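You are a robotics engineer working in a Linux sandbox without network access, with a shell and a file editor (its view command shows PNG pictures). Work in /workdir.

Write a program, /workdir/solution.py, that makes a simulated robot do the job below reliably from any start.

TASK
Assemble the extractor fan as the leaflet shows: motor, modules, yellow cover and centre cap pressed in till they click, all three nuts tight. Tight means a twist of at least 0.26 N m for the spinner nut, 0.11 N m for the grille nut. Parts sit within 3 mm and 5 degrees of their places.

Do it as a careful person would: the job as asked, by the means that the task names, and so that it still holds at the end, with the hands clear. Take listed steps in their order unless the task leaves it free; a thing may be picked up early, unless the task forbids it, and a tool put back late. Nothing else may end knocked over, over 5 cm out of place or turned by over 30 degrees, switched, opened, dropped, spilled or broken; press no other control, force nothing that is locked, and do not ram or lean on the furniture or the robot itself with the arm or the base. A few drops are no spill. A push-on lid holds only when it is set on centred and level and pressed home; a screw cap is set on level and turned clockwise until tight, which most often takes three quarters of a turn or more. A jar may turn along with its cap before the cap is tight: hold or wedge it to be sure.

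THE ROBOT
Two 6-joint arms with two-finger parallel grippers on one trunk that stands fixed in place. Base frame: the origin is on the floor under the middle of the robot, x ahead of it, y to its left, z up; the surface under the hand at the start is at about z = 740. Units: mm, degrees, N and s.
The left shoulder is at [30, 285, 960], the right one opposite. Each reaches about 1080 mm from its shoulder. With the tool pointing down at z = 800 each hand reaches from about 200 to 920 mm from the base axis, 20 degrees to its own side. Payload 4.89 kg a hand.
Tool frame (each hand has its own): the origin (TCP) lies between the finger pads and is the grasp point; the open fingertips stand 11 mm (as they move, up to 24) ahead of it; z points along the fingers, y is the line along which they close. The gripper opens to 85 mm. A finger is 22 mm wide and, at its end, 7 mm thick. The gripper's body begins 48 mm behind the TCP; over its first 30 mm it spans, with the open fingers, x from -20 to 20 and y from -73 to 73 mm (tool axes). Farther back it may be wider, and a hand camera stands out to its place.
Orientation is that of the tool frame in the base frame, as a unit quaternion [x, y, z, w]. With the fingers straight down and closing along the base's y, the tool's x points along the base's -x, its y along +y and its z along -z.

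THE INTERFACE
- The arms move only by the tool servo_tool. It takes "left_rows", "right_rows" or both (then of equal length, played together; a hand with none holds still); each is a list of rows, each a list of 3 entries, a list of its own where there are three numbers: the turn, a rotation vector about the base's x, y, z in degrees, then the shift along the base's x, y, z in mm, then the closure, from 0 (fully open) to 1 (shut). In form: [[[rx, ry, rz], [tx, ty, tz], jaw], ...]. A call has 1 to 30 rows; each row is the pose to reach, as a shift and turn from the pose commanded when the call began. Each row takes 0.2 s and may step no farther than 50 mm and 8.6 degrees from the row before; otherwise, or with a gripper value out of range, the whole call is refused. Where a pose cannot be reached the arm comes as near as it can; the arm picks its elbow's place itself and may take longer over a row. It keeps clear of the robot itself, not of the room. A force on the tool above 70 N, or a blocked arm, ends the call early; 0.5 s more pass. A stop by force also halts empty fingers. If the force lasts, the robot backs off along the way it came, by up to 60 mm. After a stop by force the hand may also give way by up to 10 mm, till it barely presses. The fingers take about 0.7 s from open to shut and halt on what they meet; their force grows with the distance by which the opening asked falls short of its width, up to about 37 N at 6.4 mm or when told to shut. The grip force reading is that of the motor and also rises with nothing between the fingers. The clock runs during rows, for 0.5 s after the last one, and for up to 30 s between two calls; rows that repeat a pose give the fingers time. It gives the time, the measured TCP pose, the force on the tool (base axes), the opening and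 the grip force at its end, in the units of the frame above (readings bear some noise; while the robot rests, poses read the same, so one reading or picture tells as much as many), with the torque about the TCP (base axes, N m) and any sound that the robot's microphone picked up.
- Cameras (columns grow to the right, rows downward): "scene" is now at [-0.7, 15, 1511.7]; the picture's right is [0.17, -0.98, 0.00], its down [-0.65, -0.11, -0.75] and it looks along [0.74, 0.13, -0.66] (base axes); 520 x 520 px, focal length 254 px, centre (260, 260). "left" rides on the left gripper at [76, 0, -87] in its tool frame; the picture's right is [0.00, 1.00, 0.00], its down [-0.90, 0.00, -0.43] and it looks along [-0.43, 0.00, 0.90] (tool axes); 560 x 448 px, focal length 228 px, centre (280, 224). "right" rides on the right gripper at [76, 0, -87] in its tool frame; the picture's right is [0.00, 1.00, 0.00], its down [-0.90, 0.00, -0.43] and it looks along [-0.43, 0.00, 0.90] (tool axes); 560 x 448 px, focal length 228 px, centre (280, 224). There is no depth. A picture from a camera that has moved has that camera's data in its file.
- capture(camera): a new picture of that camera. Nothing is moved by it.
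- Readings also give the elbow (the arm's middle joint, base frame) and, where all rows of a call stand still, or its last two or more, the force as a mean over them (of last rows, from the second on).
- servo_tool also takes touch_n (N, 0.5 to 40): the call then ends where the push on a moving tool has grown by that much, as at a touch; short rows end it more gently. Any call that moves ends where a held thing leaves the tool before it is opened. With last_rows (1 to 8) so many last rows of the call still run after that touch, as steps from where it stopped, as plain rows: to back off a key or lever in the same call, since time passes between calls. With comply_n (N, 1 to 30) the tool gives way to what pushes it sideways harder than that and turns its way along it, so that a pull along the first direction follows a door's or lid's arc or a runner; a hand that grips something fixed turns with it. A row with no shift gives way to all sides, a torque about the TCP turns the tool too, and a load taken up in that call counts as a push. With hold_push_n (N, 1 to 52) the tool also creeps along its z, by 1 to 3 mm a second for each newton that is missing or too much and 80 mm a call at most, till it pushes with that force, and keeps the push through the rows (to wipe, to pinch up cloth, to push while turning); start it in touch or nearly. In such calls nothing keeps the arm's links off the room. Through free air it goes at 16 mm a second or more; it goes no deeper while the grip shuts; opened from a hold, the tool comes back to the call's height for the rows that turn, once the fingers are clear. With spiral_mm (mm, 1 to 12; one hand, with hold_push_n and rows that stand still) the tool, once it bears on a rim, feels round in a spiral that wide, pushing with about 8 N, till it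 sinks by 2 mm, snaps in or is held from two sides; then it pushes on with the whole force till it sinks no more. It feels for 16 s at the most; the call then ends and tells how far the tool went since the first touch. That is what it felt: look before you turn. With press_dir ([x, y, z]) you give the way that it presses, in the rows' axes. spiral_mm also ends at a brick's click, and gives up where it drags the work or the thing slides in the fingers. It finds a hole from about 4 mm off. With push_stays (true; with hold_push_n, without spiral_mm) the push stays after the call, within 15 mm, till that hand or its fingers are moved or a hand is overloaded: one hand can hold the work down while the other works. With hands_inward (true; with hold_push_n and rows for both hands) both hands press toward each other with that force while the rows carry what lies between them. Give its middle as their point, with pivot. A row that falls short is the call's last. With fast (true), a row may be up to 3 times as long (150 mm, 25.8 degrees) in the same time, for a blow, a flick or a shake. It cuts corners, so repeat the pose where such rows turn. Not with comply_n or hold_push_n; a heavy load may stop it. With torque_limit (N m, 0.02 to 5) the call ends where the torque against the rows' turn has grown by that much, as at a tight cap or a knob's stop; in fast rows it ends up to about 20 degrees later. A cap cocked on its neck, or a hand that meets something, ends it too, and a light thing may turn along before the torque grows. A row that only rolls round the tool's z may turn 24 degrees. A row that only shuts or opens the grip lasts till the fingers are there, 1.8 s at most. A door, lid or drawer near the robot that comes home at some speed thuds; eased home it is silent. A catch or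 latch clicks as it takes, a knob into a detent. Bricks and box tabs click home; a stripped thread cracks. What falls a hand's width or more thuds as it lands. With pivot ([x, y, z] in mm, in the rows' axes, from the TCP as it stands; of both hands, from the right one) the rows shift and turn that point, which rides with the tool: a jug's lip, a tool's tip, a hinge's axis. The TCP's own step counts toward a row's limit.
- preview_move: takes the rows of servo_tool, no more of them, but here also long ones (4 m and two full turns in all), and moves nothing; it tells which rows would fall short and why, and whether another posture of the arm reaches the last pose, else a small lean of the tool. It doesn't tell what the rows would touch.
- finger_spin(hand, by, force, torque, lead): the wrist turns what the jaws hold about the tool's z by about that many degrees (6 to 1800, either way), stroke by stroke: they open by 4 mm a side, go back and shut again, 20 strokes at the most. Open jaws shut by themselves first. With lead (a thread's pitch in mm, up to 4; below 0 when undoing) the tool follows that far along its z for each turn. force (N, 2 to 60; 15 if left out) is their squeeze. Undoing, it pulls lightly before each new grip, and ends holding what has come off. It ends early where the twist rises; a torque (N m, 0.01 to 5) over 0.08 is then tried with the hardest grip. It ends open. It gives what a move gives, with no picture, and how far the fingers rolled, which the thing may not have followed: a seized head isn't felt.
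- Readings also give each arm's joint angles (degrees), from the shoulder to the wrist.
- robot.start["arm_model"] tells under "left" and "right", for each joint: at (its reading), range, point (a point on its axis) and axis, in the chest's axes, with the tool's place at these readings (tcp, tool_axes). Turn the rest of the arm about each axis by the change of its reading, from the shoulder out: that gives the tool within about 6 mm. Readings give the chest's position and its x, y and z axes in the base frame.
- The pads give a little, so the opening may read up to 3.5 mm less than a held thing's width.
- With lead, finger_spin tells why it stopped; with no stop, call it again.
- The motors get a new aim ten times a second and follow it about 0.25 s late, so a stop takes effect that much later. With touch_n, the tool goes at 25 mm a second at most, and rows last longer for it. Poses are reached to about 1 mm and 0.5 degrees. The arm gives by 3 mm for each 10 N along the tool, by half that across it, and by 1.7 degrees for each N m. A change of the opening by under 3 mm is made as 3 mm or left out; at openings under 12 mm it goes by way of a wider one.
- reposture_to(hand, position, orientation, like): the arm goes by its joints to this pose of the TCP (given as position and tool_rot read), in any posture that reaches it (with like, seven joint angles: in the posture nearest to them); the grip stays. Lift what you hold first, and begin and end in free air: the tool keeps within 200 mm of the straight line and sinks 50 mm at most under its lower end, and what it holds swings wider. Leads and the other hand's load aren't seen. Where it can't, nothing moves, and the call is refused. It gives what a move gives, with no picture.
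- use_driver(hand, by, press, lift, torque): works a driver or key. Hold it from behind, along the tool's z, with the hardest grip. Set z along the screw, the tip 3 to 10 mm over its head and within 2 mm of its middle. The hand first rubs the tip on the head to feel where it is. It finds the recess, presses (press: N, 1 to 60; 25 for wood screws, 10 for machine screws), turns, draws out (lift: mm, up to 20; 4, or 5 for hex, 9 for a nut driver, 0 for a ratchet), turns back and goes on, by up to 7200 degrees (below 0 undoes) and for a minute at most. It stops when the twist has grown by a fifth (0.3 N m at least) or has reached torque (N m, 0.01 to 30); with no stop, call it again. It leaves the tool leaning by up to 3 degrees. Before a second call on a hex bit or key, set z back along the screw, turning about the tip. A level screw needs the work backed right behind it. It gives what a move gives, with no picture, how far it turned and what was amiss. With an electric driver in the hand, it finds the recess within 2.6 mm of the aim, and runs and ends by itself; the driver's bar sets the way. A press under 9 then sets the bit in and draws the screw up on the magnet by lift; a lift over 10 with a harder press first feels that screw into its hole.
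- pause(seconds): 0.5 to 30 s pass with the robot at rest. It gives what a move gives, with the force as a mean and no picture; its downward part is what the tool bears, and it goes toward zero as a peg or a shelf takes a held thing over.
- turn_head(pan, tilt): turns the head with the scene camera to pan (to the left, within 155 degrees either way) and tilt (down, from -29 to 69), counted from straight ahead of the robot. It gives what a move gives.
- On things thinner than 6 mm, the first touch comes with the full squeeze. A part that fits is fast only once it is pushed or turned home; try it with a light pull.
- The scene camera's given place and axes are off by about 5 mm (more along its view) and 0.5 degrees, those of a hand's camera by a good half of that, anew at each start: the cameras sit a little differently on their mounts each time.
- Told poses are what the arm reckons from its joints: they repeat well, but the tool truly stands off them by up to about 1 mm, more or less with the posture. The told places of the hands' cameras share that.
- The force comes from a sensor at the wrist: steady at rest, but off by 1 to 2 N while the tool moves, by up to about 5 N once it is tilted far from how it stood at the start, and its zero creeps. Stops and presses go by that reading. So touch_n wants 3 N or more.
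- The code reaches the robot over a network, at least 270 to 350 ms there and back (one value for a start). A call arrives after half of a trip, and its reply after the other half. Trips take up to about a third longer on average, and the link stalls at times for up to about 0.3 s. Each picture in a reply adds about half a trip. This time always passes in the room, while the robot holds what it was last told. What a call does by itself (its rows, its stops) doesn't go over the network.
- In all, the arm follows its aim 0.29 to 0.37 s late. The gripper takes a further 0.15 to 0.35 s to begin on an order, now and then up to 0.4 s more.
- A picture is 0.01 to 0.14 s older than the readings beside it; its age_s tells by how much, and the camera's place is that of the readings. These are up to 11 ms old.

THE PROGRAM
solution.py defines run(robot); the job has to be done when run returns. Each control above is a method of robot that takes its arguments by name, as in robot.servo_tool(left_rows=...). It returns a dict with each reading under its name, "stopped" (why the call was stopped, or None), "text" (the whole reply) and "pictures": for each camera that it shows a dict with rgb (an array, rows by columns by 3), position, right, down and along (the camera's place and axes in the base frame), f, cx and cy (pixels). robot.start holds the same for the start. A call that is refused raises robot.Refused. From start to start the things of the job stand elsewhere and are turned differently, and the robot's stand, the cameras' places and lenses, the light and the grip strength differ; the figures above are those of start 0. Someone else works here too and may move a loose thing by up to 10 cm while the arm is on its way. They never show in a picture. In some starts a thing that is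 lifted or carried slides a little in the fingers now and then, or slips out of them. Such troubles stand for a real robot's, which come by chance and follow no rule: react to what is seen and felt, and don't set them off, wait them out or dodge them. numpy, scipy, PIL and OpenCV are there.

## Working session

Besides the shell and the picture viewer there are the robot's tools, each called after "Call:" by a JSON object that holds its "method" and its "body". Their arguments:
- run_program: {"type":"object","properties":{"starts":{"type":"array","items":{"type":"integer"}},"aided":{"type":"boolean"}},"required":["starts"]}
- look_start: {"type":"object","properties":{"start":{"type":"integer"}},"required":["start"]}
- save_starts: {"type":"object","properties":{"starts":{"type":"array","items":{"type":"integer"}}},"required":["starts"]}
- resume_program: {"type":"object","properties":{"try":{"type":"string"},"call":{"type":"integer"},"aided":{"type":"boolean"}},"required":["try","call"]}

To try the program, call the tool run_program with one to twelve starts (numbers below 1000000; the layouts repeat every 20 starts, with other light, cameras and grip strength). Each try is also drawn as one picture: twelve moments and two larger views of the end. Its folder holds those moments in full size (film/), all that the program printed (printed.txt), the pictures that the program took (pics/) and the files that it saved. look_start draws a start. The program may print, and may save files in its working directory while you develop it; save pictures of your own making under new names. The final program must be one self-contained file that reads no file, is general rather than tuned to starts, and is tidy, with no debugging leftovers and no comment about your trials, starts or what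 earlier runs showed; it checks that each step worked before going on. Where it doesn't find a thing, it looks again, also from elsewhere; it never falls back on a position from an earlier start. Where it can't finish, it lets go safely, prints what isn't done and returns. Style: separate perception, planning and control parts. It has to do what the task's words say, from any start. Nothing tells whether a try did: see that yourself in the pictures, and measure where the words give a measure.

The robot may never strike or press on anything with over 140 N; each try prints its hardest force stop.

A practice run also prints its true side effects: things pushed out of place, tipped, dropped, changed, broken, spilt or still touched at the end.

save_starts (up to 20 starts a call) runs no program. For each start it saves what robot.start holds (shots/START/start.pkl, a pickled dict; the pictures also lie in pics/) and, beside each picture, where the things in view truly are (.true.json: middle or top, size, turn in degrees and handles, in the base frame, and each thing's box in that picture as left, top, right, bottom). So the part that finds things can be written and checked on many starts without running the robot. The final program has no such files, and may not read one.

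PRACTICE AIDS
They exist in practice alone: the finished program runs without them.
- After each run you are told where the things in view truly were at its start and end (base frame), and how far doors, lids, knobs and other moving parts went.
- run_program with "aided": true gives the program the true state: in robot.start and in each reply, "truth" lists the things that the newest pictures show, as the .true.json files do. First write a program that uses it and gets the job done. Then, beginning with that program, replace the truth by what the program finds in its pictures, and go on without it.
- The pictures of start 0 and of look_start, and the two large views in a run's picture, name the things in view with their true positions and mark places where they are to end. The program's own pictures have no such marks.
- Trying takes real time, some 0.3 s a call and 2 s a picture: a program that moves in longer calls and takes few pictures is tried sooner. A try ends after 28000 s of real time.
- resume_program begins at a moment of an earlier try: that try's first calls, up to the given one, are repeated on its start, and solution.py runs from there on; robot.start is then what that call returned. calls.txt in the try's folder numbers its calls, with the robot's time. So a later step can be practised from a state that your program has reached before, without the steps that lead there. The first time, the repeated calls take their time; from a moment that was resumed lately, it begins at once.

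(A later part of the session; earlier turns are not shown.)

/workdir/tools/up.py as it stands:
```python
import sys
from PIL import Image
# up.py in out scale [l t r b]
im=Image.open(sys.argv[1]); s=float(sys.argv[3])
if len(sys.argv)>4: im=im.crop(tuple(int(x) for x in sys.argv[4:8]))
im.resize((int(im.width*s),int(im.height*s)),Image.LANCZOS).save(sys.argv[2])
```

View /workdir/tmp/a.png

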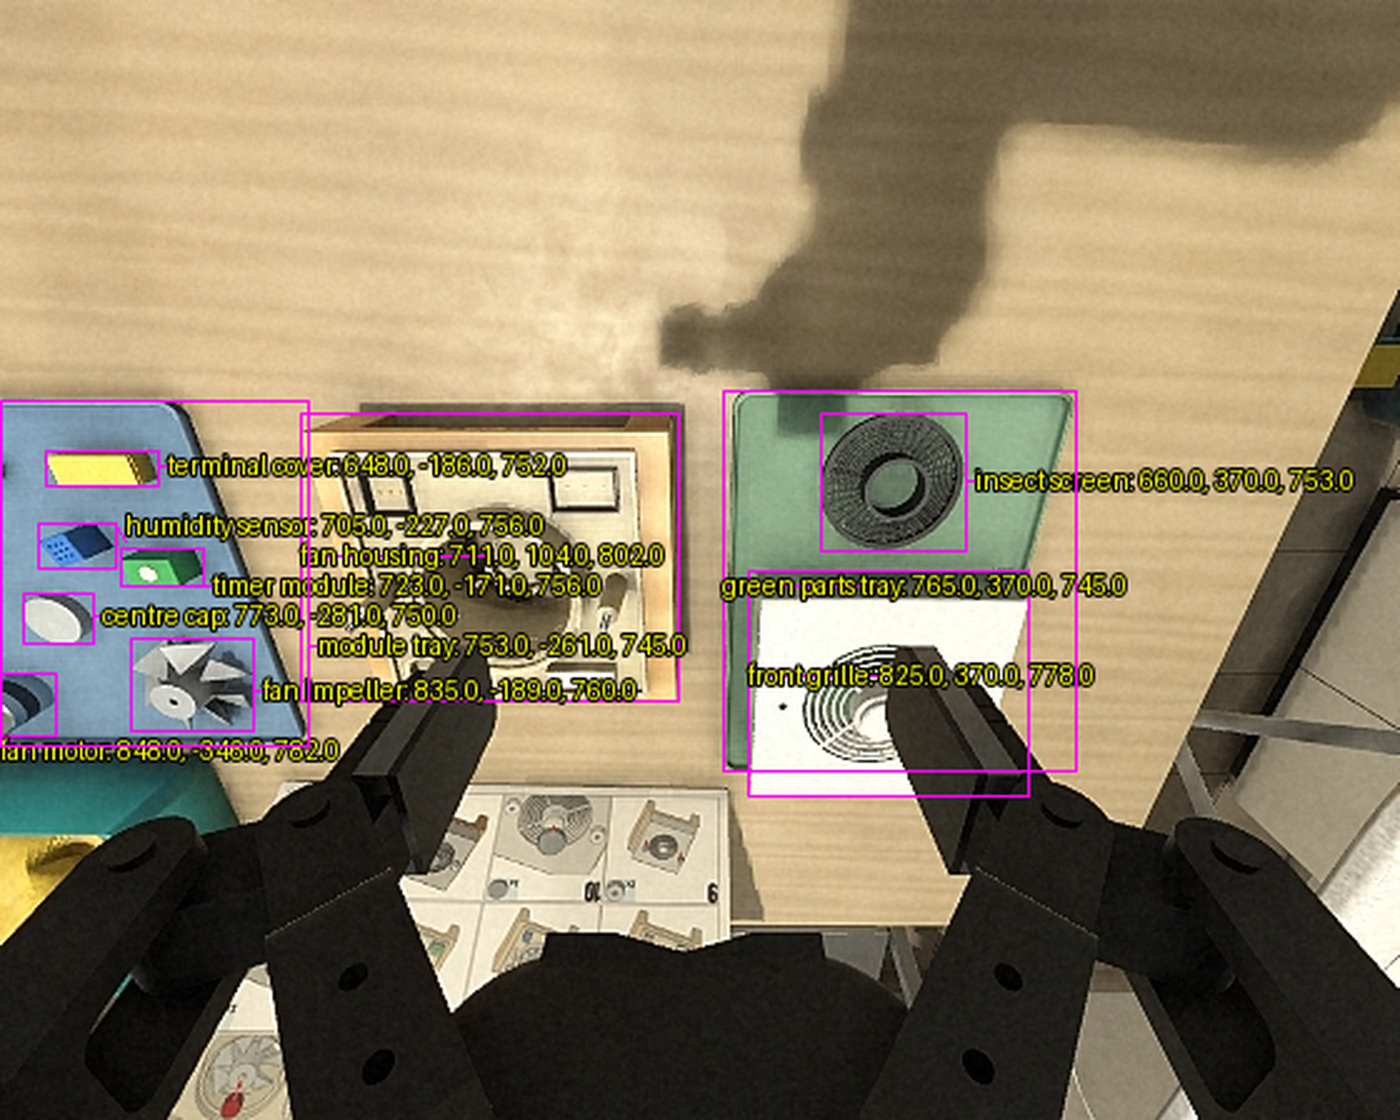

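```bash
cd /workdir; python3 tools/up.py shots/5/pics/000_scene.png tmp/a.png 6 190 150 350 300; python3 tools/up.py shots/5/pics/000_right.png tmp/b.png 2.5
```

```text
(no output)
```

View /workdir/tmp/a.png

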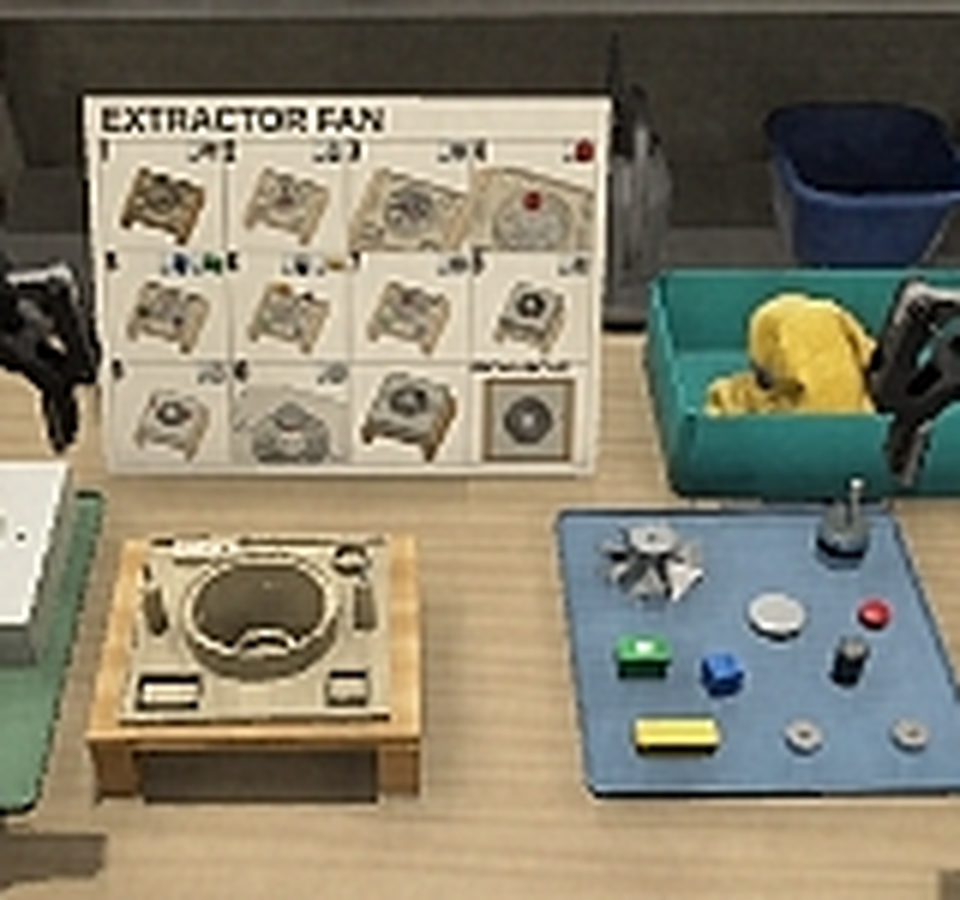

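```bash
cd /workdir; python3 - <<'E'
import pickle,numpy as np
d=pickle.load(open('shots/5/start.pkl','rb'))
P=d['pictures']['scene']
print({k:(v if k!='rgb' else v.shape) for k,v in P.items()})
def ray(P,u,v): 
    return np.array(P['position']), np.array(P['along'])+np.array(P['right'])*(u-P['cx'])/P['f']+np.array(P['down'])*(v-P['cy'])/P['f']
for u,v in [(105,475),(595,475)]:
    o,r=ray(P,190+u/6,150+v/6); print(o+r*(740-o[2])/r[2])
for z in [850,900,950,1000]:
  print(z,[ (lambda o,r:(o+r*(z-o[2])/r[2]).round())(*ray(P,190+u/6,150+v/6)) for u,v in [(85,97),(612,97)]])
E
```

```text
{'position': array([-2.6000e+00, -6.0000e-01,  1.5058e+03]), 'right': array([-0.0078, -1.    ,  0.    ]), 'down': array([-0.7133,  0.0056, -0.7008]), 'along': array([ 0.7008, -0.0055, -0.7134]), 'f': 236.7, 'cx': 260.0, 'cy': 260.0, 'age_s': 0.021, 'rgb': (520, 520, 3)}
[976.57056847 264.76035365 740.        ]
[ 973.25782091 -159.95087165  740.        ]
850 [array([1481.,  343.,  850.]), array([1477., -216.,  850.])]
900 [array([1368.,  317.,  900.]), array([1364., -199.,  900.])]
950 [array([1255.,  291.,  950.]), array([1251., -183.,  950.])]
1000 [array([1142.,  264., 1000.]), array([1138., -167., 1000.])]
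```

```bash
cd /workdir; mkdir -p dev; cat > dev/base.py <<'E'
import numpy as np, pickle, json
from scipy.spatial.transform import Rotation as Rot
from PIL import Image
CAM_P=np.array([76,0,-87.]); 
def down(yaw=0,pitch=0):
    return Rot.from_euler('z',yaw,degrees=True)*Rot.from_euler('y',-pitch,degrees=True)*Rot.from_quat([0,1,0,0])
class Arm:
    def __init__(s,robot,hand):
        s.r=robot; s.h=hand; s.take(robot.start); s.jaw=0.0
    def take(s,rep):
        s.rep=rep
        s.p=np.array(rep[s.h+'_position'],float); s.R=Rot.from_quat(rep[s.h+'_tool_rot'])
        s.gap=rep[s.h+'_finger_gap']; s.F=np.array(rep[s.h+'_ft_force']); s.T=np.array(rep[s.h+'_ft_torque'])
        return rep
    def servo(s,rows,**k):
        rep=s.take(s.r.servo_tool(**{s.h+'_rows':rows},**k))
        if k or rep['stopped']: print('   >',s.h,k,'stopped:',rep['stopped'],s.p,'F',s.F,'T',s.T,'gap',s.gap,[ (a,rep[a]) for a in rep if 'sound' in a or 'heard' in a])
        return rep
    def move(s,p=None,R=None,jaw=None,step=35,rstep=8,hold=0,**k):
        p=s.p if p is None else np.array(p,float); R=s.R if R is None else R
        if jaw is not None: s.jaw=jaw
        while True:
            dp=p-s.p; rv=(R*s.R.inv()).as_rotvec(degrees=True)
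            n=max(1,int(np.ceil(max(np.linalg.norm(dp)/step,np.linalg.norm(rv)/rstep))))
            m=min(n,30-hold)
            rows=[[(rv*i/n).tolist(),(dp*i/n).tolist(),s.jaw] for i in range(1,m+1)]
            if m==n: rows+= [rows[-1]]*hold
            rep=s.servo(rows,**k)
            if m==n or rep['stopped']: return rep
    def cam_to(s,c,R,**k):
        return s.move(np.array(c)-R.apply(CAM_P),R,**k)
    def snap(s,name):
        rep=s.r.capture(camera=s.h); P=rep['pictures'][s.h]
        pickle.dump(dict(pic=P,p=s.p,q=s.R.as_quat(),truth=rep.get('truth'),gap=s.gap),open(name+'.pkl','wb'))
        Image.fromarray(P['rgb']).save(name+'.png')
        return P
def truth(rep,name):
    t=rep['truth']
    if isinstance(t,dict): t=t.get('things',t)
    return [x for x in t if x['name']==name]
E
cat dev/base.py > solution.py; cat >> solution.py <<'E'
def run(robot):
    print(robot.start['truth'])
    L=Arm(robot,'left'); Rr=Arm(robot,'right')
    rep=L.move(L.p+[0,0,20]); print(rep['text']); print(rep.keys())
    for j,(y) in enumerate([165,-55]):
        A=L if y>0 else Rr
        for i,(t,d,pitch) in enumerate([(0.85,160,30),(0.55,160,25),(0.3,175,10)]):
            c=np.array([975,y,740.])+t*np.array([160,0,263.])
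            R=down(0,pitch); look=R.apply([-0.43,0,0.9])
            print(A.cam_to(c-look*(d+10),R)['stopped'],A.p)
            A.snap(f'leaf_{j}_{i}')
        A.move([700,y*2+(-200 if y<0 else 0),1100],down())
    H=np.array([711,104,802.])
    for k,(yaw,z,pitch) in enumerate([(0,1060,-25),(0,1000,-25),(90,1000,-25),(-90,1000,-25),(0,1000,0),(90,1000,0),(-90,1000,0),(-150,1000,0)]):
        R=down(yaw,pitch); look=R.apply([-0.43,0,0.9])
        c=H+look*(z-802)/look[2]
        print(L.cam_to(c,R)['stopped'],L.p); L.snap(f'hous_{k}')
    L.move([700,350,1050],down())
    for k,(c,z,pitch) in enumerate([((660,370,753),900,-25),((660,370,753),930,5),((825,370,800),980,-25),((825,370,800),970,5)]):
        R=down(0,pitch); look=R.apply([-0.43,0,0.9]); c=np.array(c,float)
        c=c+look*(z-c[2])/look[2]
        print(L.cam_to(c,R)['stopped'],L.p); L.snap(f'green_{k}')
    L.move([700,350,1050],down())
    for k,(c,z,pitch) in enumerate([((753,-261,750),1020,-25),((700,-220,750),900,-25),((700,-320,750),900,-25),((830,-200,750),930,-25),((830,-330,750),960,-25),((700,-220,750),900,5),((700,-320,750),900,5),((830,-200,750),930,5),((830,-330,770),960,5)]):
        R=down(0,pitch); look=R.apply([-0.43,0,0.9]); c=np.array(c,float)
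        c=c+look*(z-c[2])/look[2]
        print(Rr.cam_to(c,R)['stopped'],Rr.p); Rr.snap(f'blue_{k}')
E
```

```text
(no output)
```

Call:
{"method": "run_program", "body": {"starts": [5], "aided": true}}

```text
start 5: the program ran to its end; ended at 104 s after 59 calls; force stops 0; side effects: none; picture: runs/003_start5/film.png
truly, at the start (base frame, mm): fan housing middle [711.0, 104.0, 802.0], turned -90.0 degrees; fan impeller middle [835.0, -189.0, 760.0], turned -90.0 degrees; motor capacitor middle [713.0, -321.0, 760.0], turned -90.0 degrees; insect screen middle [660.0, 370.0, 753.0], turned -90.0 degrees; front grille middle [825.0, 370.0, 778.0], turned -90.0 degrees; fan motor middle [848.0, -346.0, 782.0], turned -90.0 degrees; spinner nut middle [773.0, -356.0, 750.0], turned -90.0 degrees; timer module middle [723.0, -171.0, 756.0], turned -90.0 degrees; humidity sensor middle [705.0, -227.0, 756.0], turned -72.0 degrees; terminal cover middle [648.0, -186.0, 752.0], turned -90.0 degrees; grille nut middle [648.0, -276.0, 750.0], turned -90.0 degrees; grille nut middle [648.0, -351.0, 750.0], turned -90.0 degrees; centre cap middle [773.0, -281.0, 750.0], turned -90.0 degrees; green parts tray middle [765.0, 370.0, 745.0], turned -90.0 degrees; module tray middle [753.0, -261.0, 745.0], turned -90.0 degrees
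truly, at the end (base frame, mm): fan housing middle [711.0, 104.0, 802.0], turned -90.0 degrees; fan impeller middle [835.0, -189.0, 760.0], turned -90.0 degrees; motor capacitor middle [713.0, -321.0, 760.0], turned -90.0 degrees; insect screen middle [660.0, 370.0, 753.0], turned -90.0 degrees; front grille middle [825.0, 370.0, 778.0], turned -90.0 degrees; fan motor middle [848.0, -346.0, 782.0], turned -90.0 degrees; spinner nut middle [773.0, -356.0, 750.0], turned -90.0 degrees; timer module middle [723.0, -171.0, 756.0], turned -90.0 degrees; humidity sensor middle [705.0, -227.0, 756.0], turned -72.0 degrees; terminal cover middle [648.0, -186.0, 752.0], turned -90.0 degrees; grille nut middle [648.0, -276.0, 750.0], turned -90.0 degrees; grille nut middle [648.0, -351.0, 750.0], turned -90.0 degrees; centre cap middle [773.0, -281.0, 750.0], turned -90.0 degrees; module tray middle [753.0, -261.0, 745.0], turned -90.0 degrees; yellow t-shirt middle [1033.0, -356.0, 776.0], its own corners (two of the hem, then the upper outer ends) [[954.0, -360.0, 745.0], [1026.0, -352.0, 745.0], [1082.0, -454.0, 745.0], [978.0, -279.0, 745.0]], the middle of its top edge [1117.0, -379.0, 749.0], 21% lying open; small washing tub middle [1030.0, -365.0, 785.0], turned -90.0 degrees
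, 'centre': [648.0, -351.0, 750.0], 'size': [23.0, 23.0, 13.0], 'yaw': -90.0, 'tilt': 0, 'foot_top_z': [744.0, 757.0]}, {'name': 'centre cap', 'centre': [773.0, -281.0, 750.0], 'size': [42.0, 42.0, 12.0], 'yaw': -90.0, 'tilt': 0, 'foot_top_z': [744.0, 756.0]}, {'name': 'green parts tray', 'centre': [765.0, 370.0, 745.0], 'size': [230.0, 340.0, 11.0], 'yaw': -90.0, 'tilt': 0, 'foot_top_z': [740.0, 751.0]}, {'name': 'module tray', 'centre': [753.0, -261.0, 745.0], 'size': [280.0, 300.0, 11.0], 'yaw': -90.0, 'tilt': 0, 'foot_top_z': [740.0, 751.0]}]
t: 1.1
left_position: [610.1, 229.8, 1073.1]
left_tool_rot: [0.0, 1.0, 0.0, 0.0]
left_ft_force: [-0.1, 0.3, -0.9]
left_ft_torque: [-0.06, -0.02, 0.0]
left_finger_gap: 85.3
left_finger_force: 0.0
left_joint angles: [5.8, 10.7, 0.0, 88.4, 99.2, 90.0, 5.8]
left_elbow: [138.0, 405.0, 1378.1]
right_position: [547.7, -290.6, 1076.8]
right_tool_rot: [0.0, 1.0, 0.0, 0.0]
right_ft_force: [-0.1, -0.1, -0.3]
right_ft_torque: [0.01, -0.01, -0.01]
right_finger_gap: 85.3
right_finger_force: 0.1
right_joint angles: [-0.5, 0.0, 0.0, 99.7, 99.7, 90.0, -0.5]
right_elbow: [60.1, -413.0, 1384.9]
left joints allow a turn about the tool's z of: [180.0, -170.0]
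chest position: [0.1, 0.1, 960.1]
chest axes: [[1.0, 0.0, 0.0], [0.0, 1.0, 0.0], [0.0, 0.0, 1.0]]
head pan, tilt: [-0.4, 45.5]
dict_keys(['stopped', 'text', 't', 'left_position', 'left_tool_rot', 'left_ft_force', 'left_ft_torque', 'left_finger_gap', 'left_finger_force', 'left_joint angles', 'left_elbow', 'right_position', 'right_tool_rot', 'right_ft_force', 'right_ft_torque', 'right_finger_gap', 'right_finger_force', 'right_joint angles', 'right_elbow', "left joints allow a turn about the tool's z of", 'chest position', 'chest axes', 'head pan, tilt', 'truth', 'pictures'])
None [1011.2  175.1 1028.1]
None [1021.3  171.1  992. ]
None [1018.1  171.1  981. ]
None [ 978.5  -99.7 1032.6]
None [ 981.9  -96.7 1024.5]
None [ 981.8  -95.8 1018.5]
None [740.9 104.7 948.7]
None [742.2 104.  889.5]
None [710.3 134.3 889.1]
None [711.8 111.4 888.8]
None [691.8 103.6 913.2]
None [711.4  85.3 913. ]
None [710.8 123.4 912.6]
None [727.1 113.2 913.1]
None [690.4 369.3 788.5]
None [638.8 370.2 850.2]
None [856.4 370.4 868.7]
None [807.3 369.4 889.9]
None [ 783.  -260.6  908.5]
None [ 730.9 -220.6  789.4]
None [ 730.7 -320.2  788.6]
None [ 844.3 -212.7  815.6]
None [ 857.8 -331.   848.1]
None [ 697.  -219.6  820.6]
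None [ 694.8 -320.1  820.3]
None [ 806.7 -199.6  849.6]
None [ 801.7 -330.6  880. ]
```

```bash
cd /workdir; ls runs/003_start5 runs/003_start5/pics | head -80; head -20 runs/003_start5/calls.txt; cat > tools/mont.py <<'E'
import sys
from PIL import Image
# mont.py out cols scale rot files...
out,cols,s,rot=sys.argv[1],int(sys.argv[2]),float(sys.argv[3]),int(sys.argv[4]); fs=sys.argv[5:]
ims=[Image.open(f).convert('RGB').rotate(rot,expand=True) for f in fs]
w=int(max(i.width for i in ims)*s); h=int(max(i.height for i in ims)*s)
W=Image.new('RGB',(cols*w,((len(ims)+cols-1)//cols)*h))
for k,i in enumerate(ims): W.paste(i.resize((int(i.width*s),int(i.height*s)),Image.LANCZOS),((k%cols)*w,(k//cols)*h))
W.save(out)
E
python3 tools/mont.py tmp/a.png 2 1.6 180 runs/003_start5/leaf_{0_0,1_0,0_2,1_2}.png
```

```text
runs/003_start5:
blue_0.pkl
blue_0.png
blue_1.pkl
blue_1.png
blue_2.pkl
blue_2.png
blue_3.pkl
blue_3.png
blue_4.pkl
blue_4.png
blue_5.pkl
blue_5.png
blue_6.pkl
blue_6.png
blue_7.pkl
blue_7.png
blue_8.pkl
blue_8.png
calls.txt
film
film.png
green_0.pkl
green_0.png
green_1.pkl
green_1.png
green_2.pkl
green_2.png
green_3.pkl
green_3.png
hous_0.pkl
hous_0.png
hous_1.pkl
hous_1.png
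hous_2.pkl
hous_2.png
hous_3.pkl
hous_3.png
hous_4.pkl
hous_4.png
hous_5.pkl
hous_5.png
hous_6.pkl
hous_6.png
hous_7.pkl
hous_7.png
leaf_0_0.pkl
leaf_0_0.png
leaf_0_1.pkl
leaf_0_1.png
leaf_0_2.pkl
leaf_0_2.png
leaf_1_0.pkl
leaf_1_0.png
leaf_1_1.pkl
leaf_1_1.png
leaf_1_2.pkl
leaf_1_2.png
pics
printed.txt
solution.py

runs/003_start5/pics:
000_left.json
000_left.png
000_right.json
000_right.png
000_scene.json
000_scene.png
003_left.json
003_left.png
006_left.json
006_left.png
008_left.json
008_left.png
012_right.json
012_right.png
015_right.json
015_right.png
017_right.json
1 1.1 s servo_tool
2 4.8 s servo_tool
3 5.1 s capture
4 7.0 s servo_tool
5 7.3 s capture
6 8.9 s servo_tool
7 9.3 s capture
8 13.0 s servo_tool
9 16.8 s servo_tool
10 17.1 s capture
11 18.8 s servo_tool
12 19.2 s capture
13 20.9 s servo_tool
14 21.2 s capture
15 25.0 s servo_tool
16 27.9 s servo_tool
17 28.3 s capture
18 30.2 s servo_tool
19 30.6 s capture
20 34.5 s servo_tool
```

View /workdir/tmp/a.png

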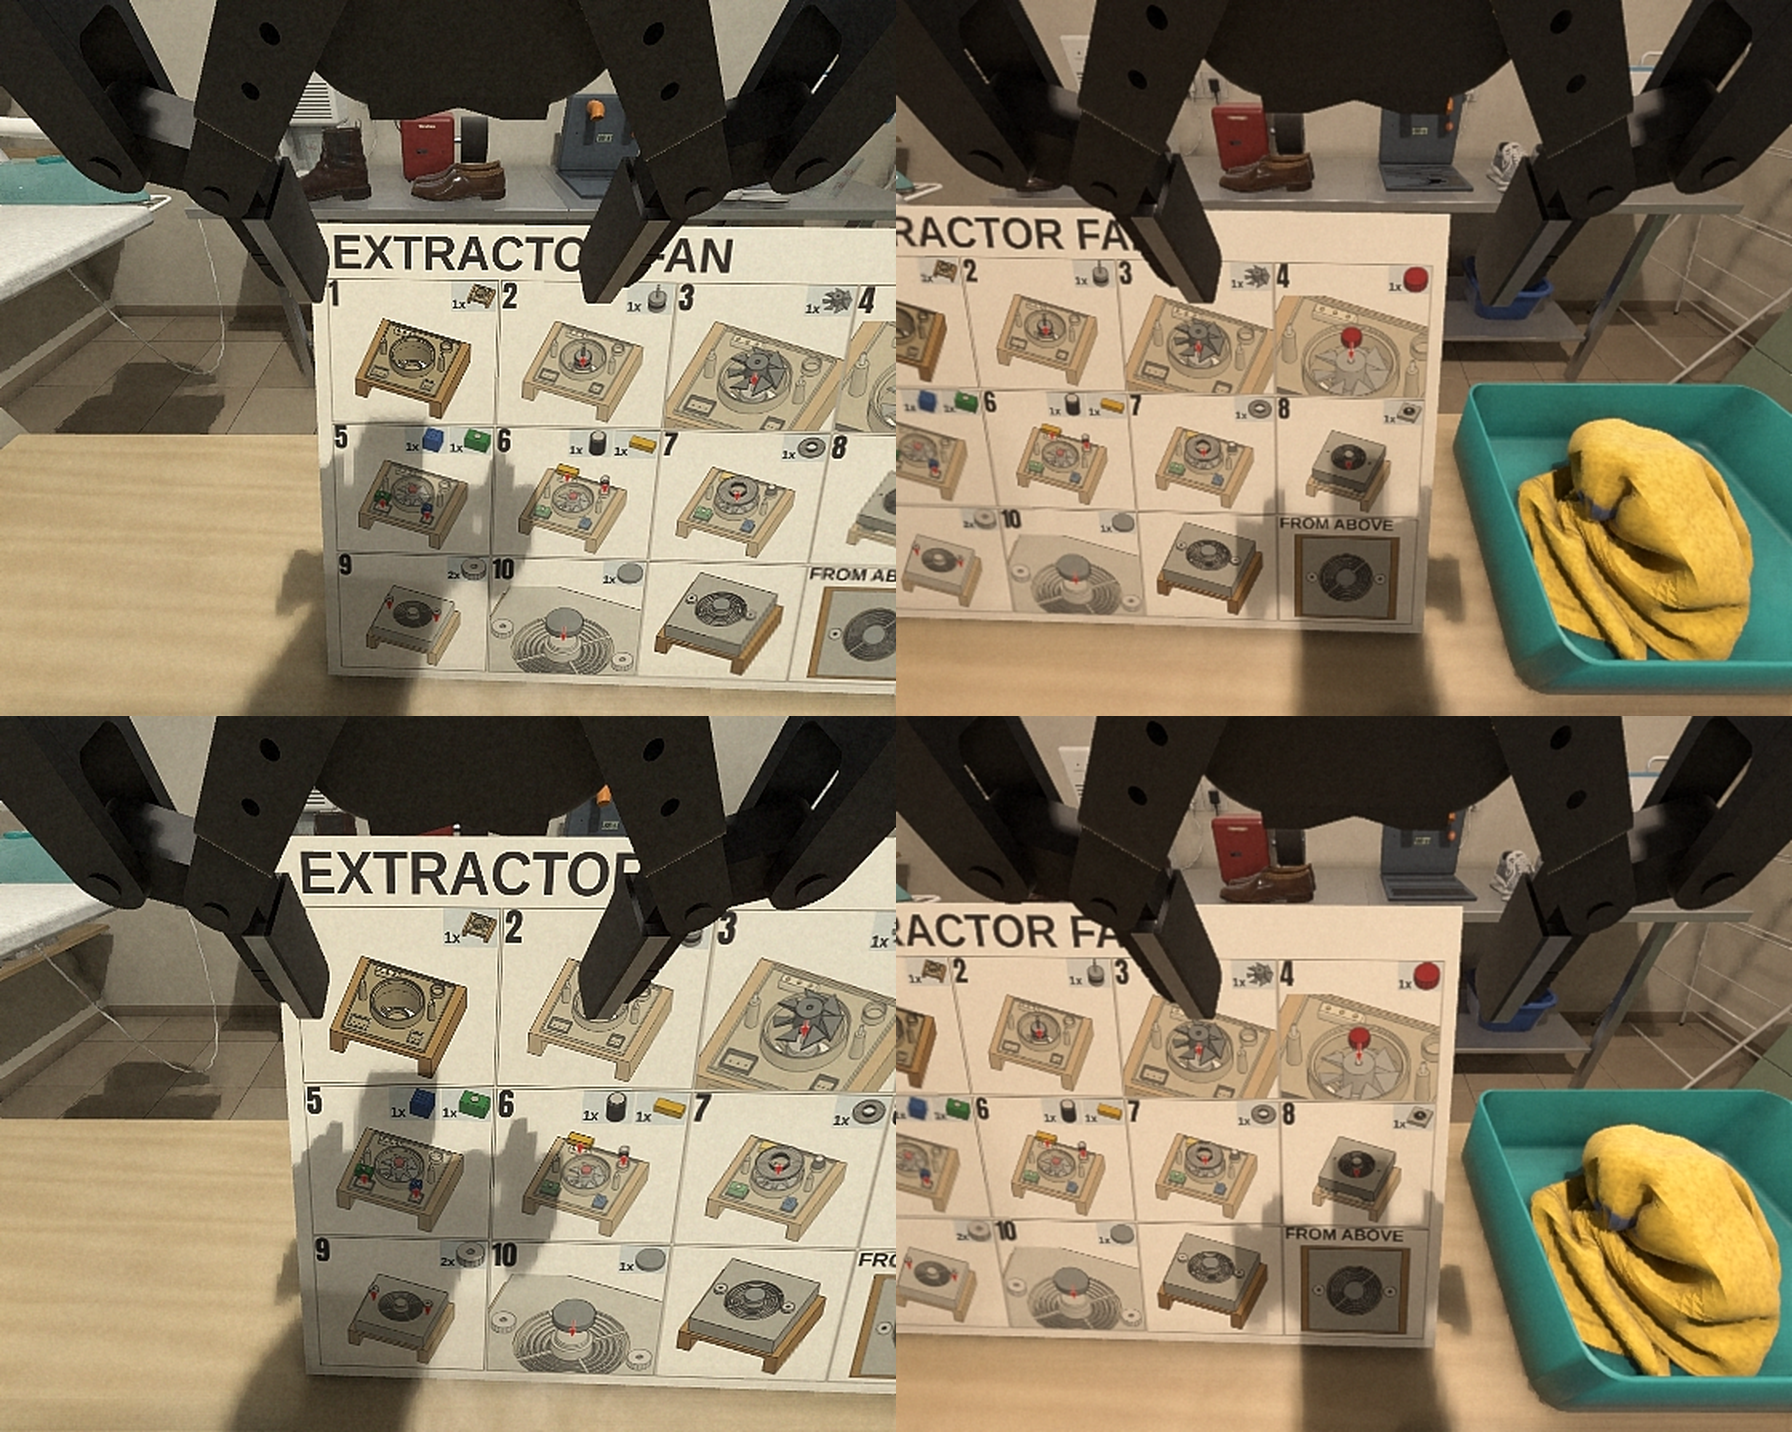

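```bash
cd /workdir; python3 tools/mont.py tmp/a.png 2 1.7 180 runs/003_start5/hous_{0,1,4,5}.png; python3 tools/mont.py tmp/b.png 2 1.7 180 runs/003_start5/green_{0,1,2,3}.png;  python3 tools/mont.py tmp/c.png 2 1.7 180 runs/003_start5/blue_{0,1,2,3}.png; python3 tools/mont.py tmp/d.png 2 1.7 180 runs/003_start5/blue_{5,6,7,8}.png
```

```text
(no output)
```

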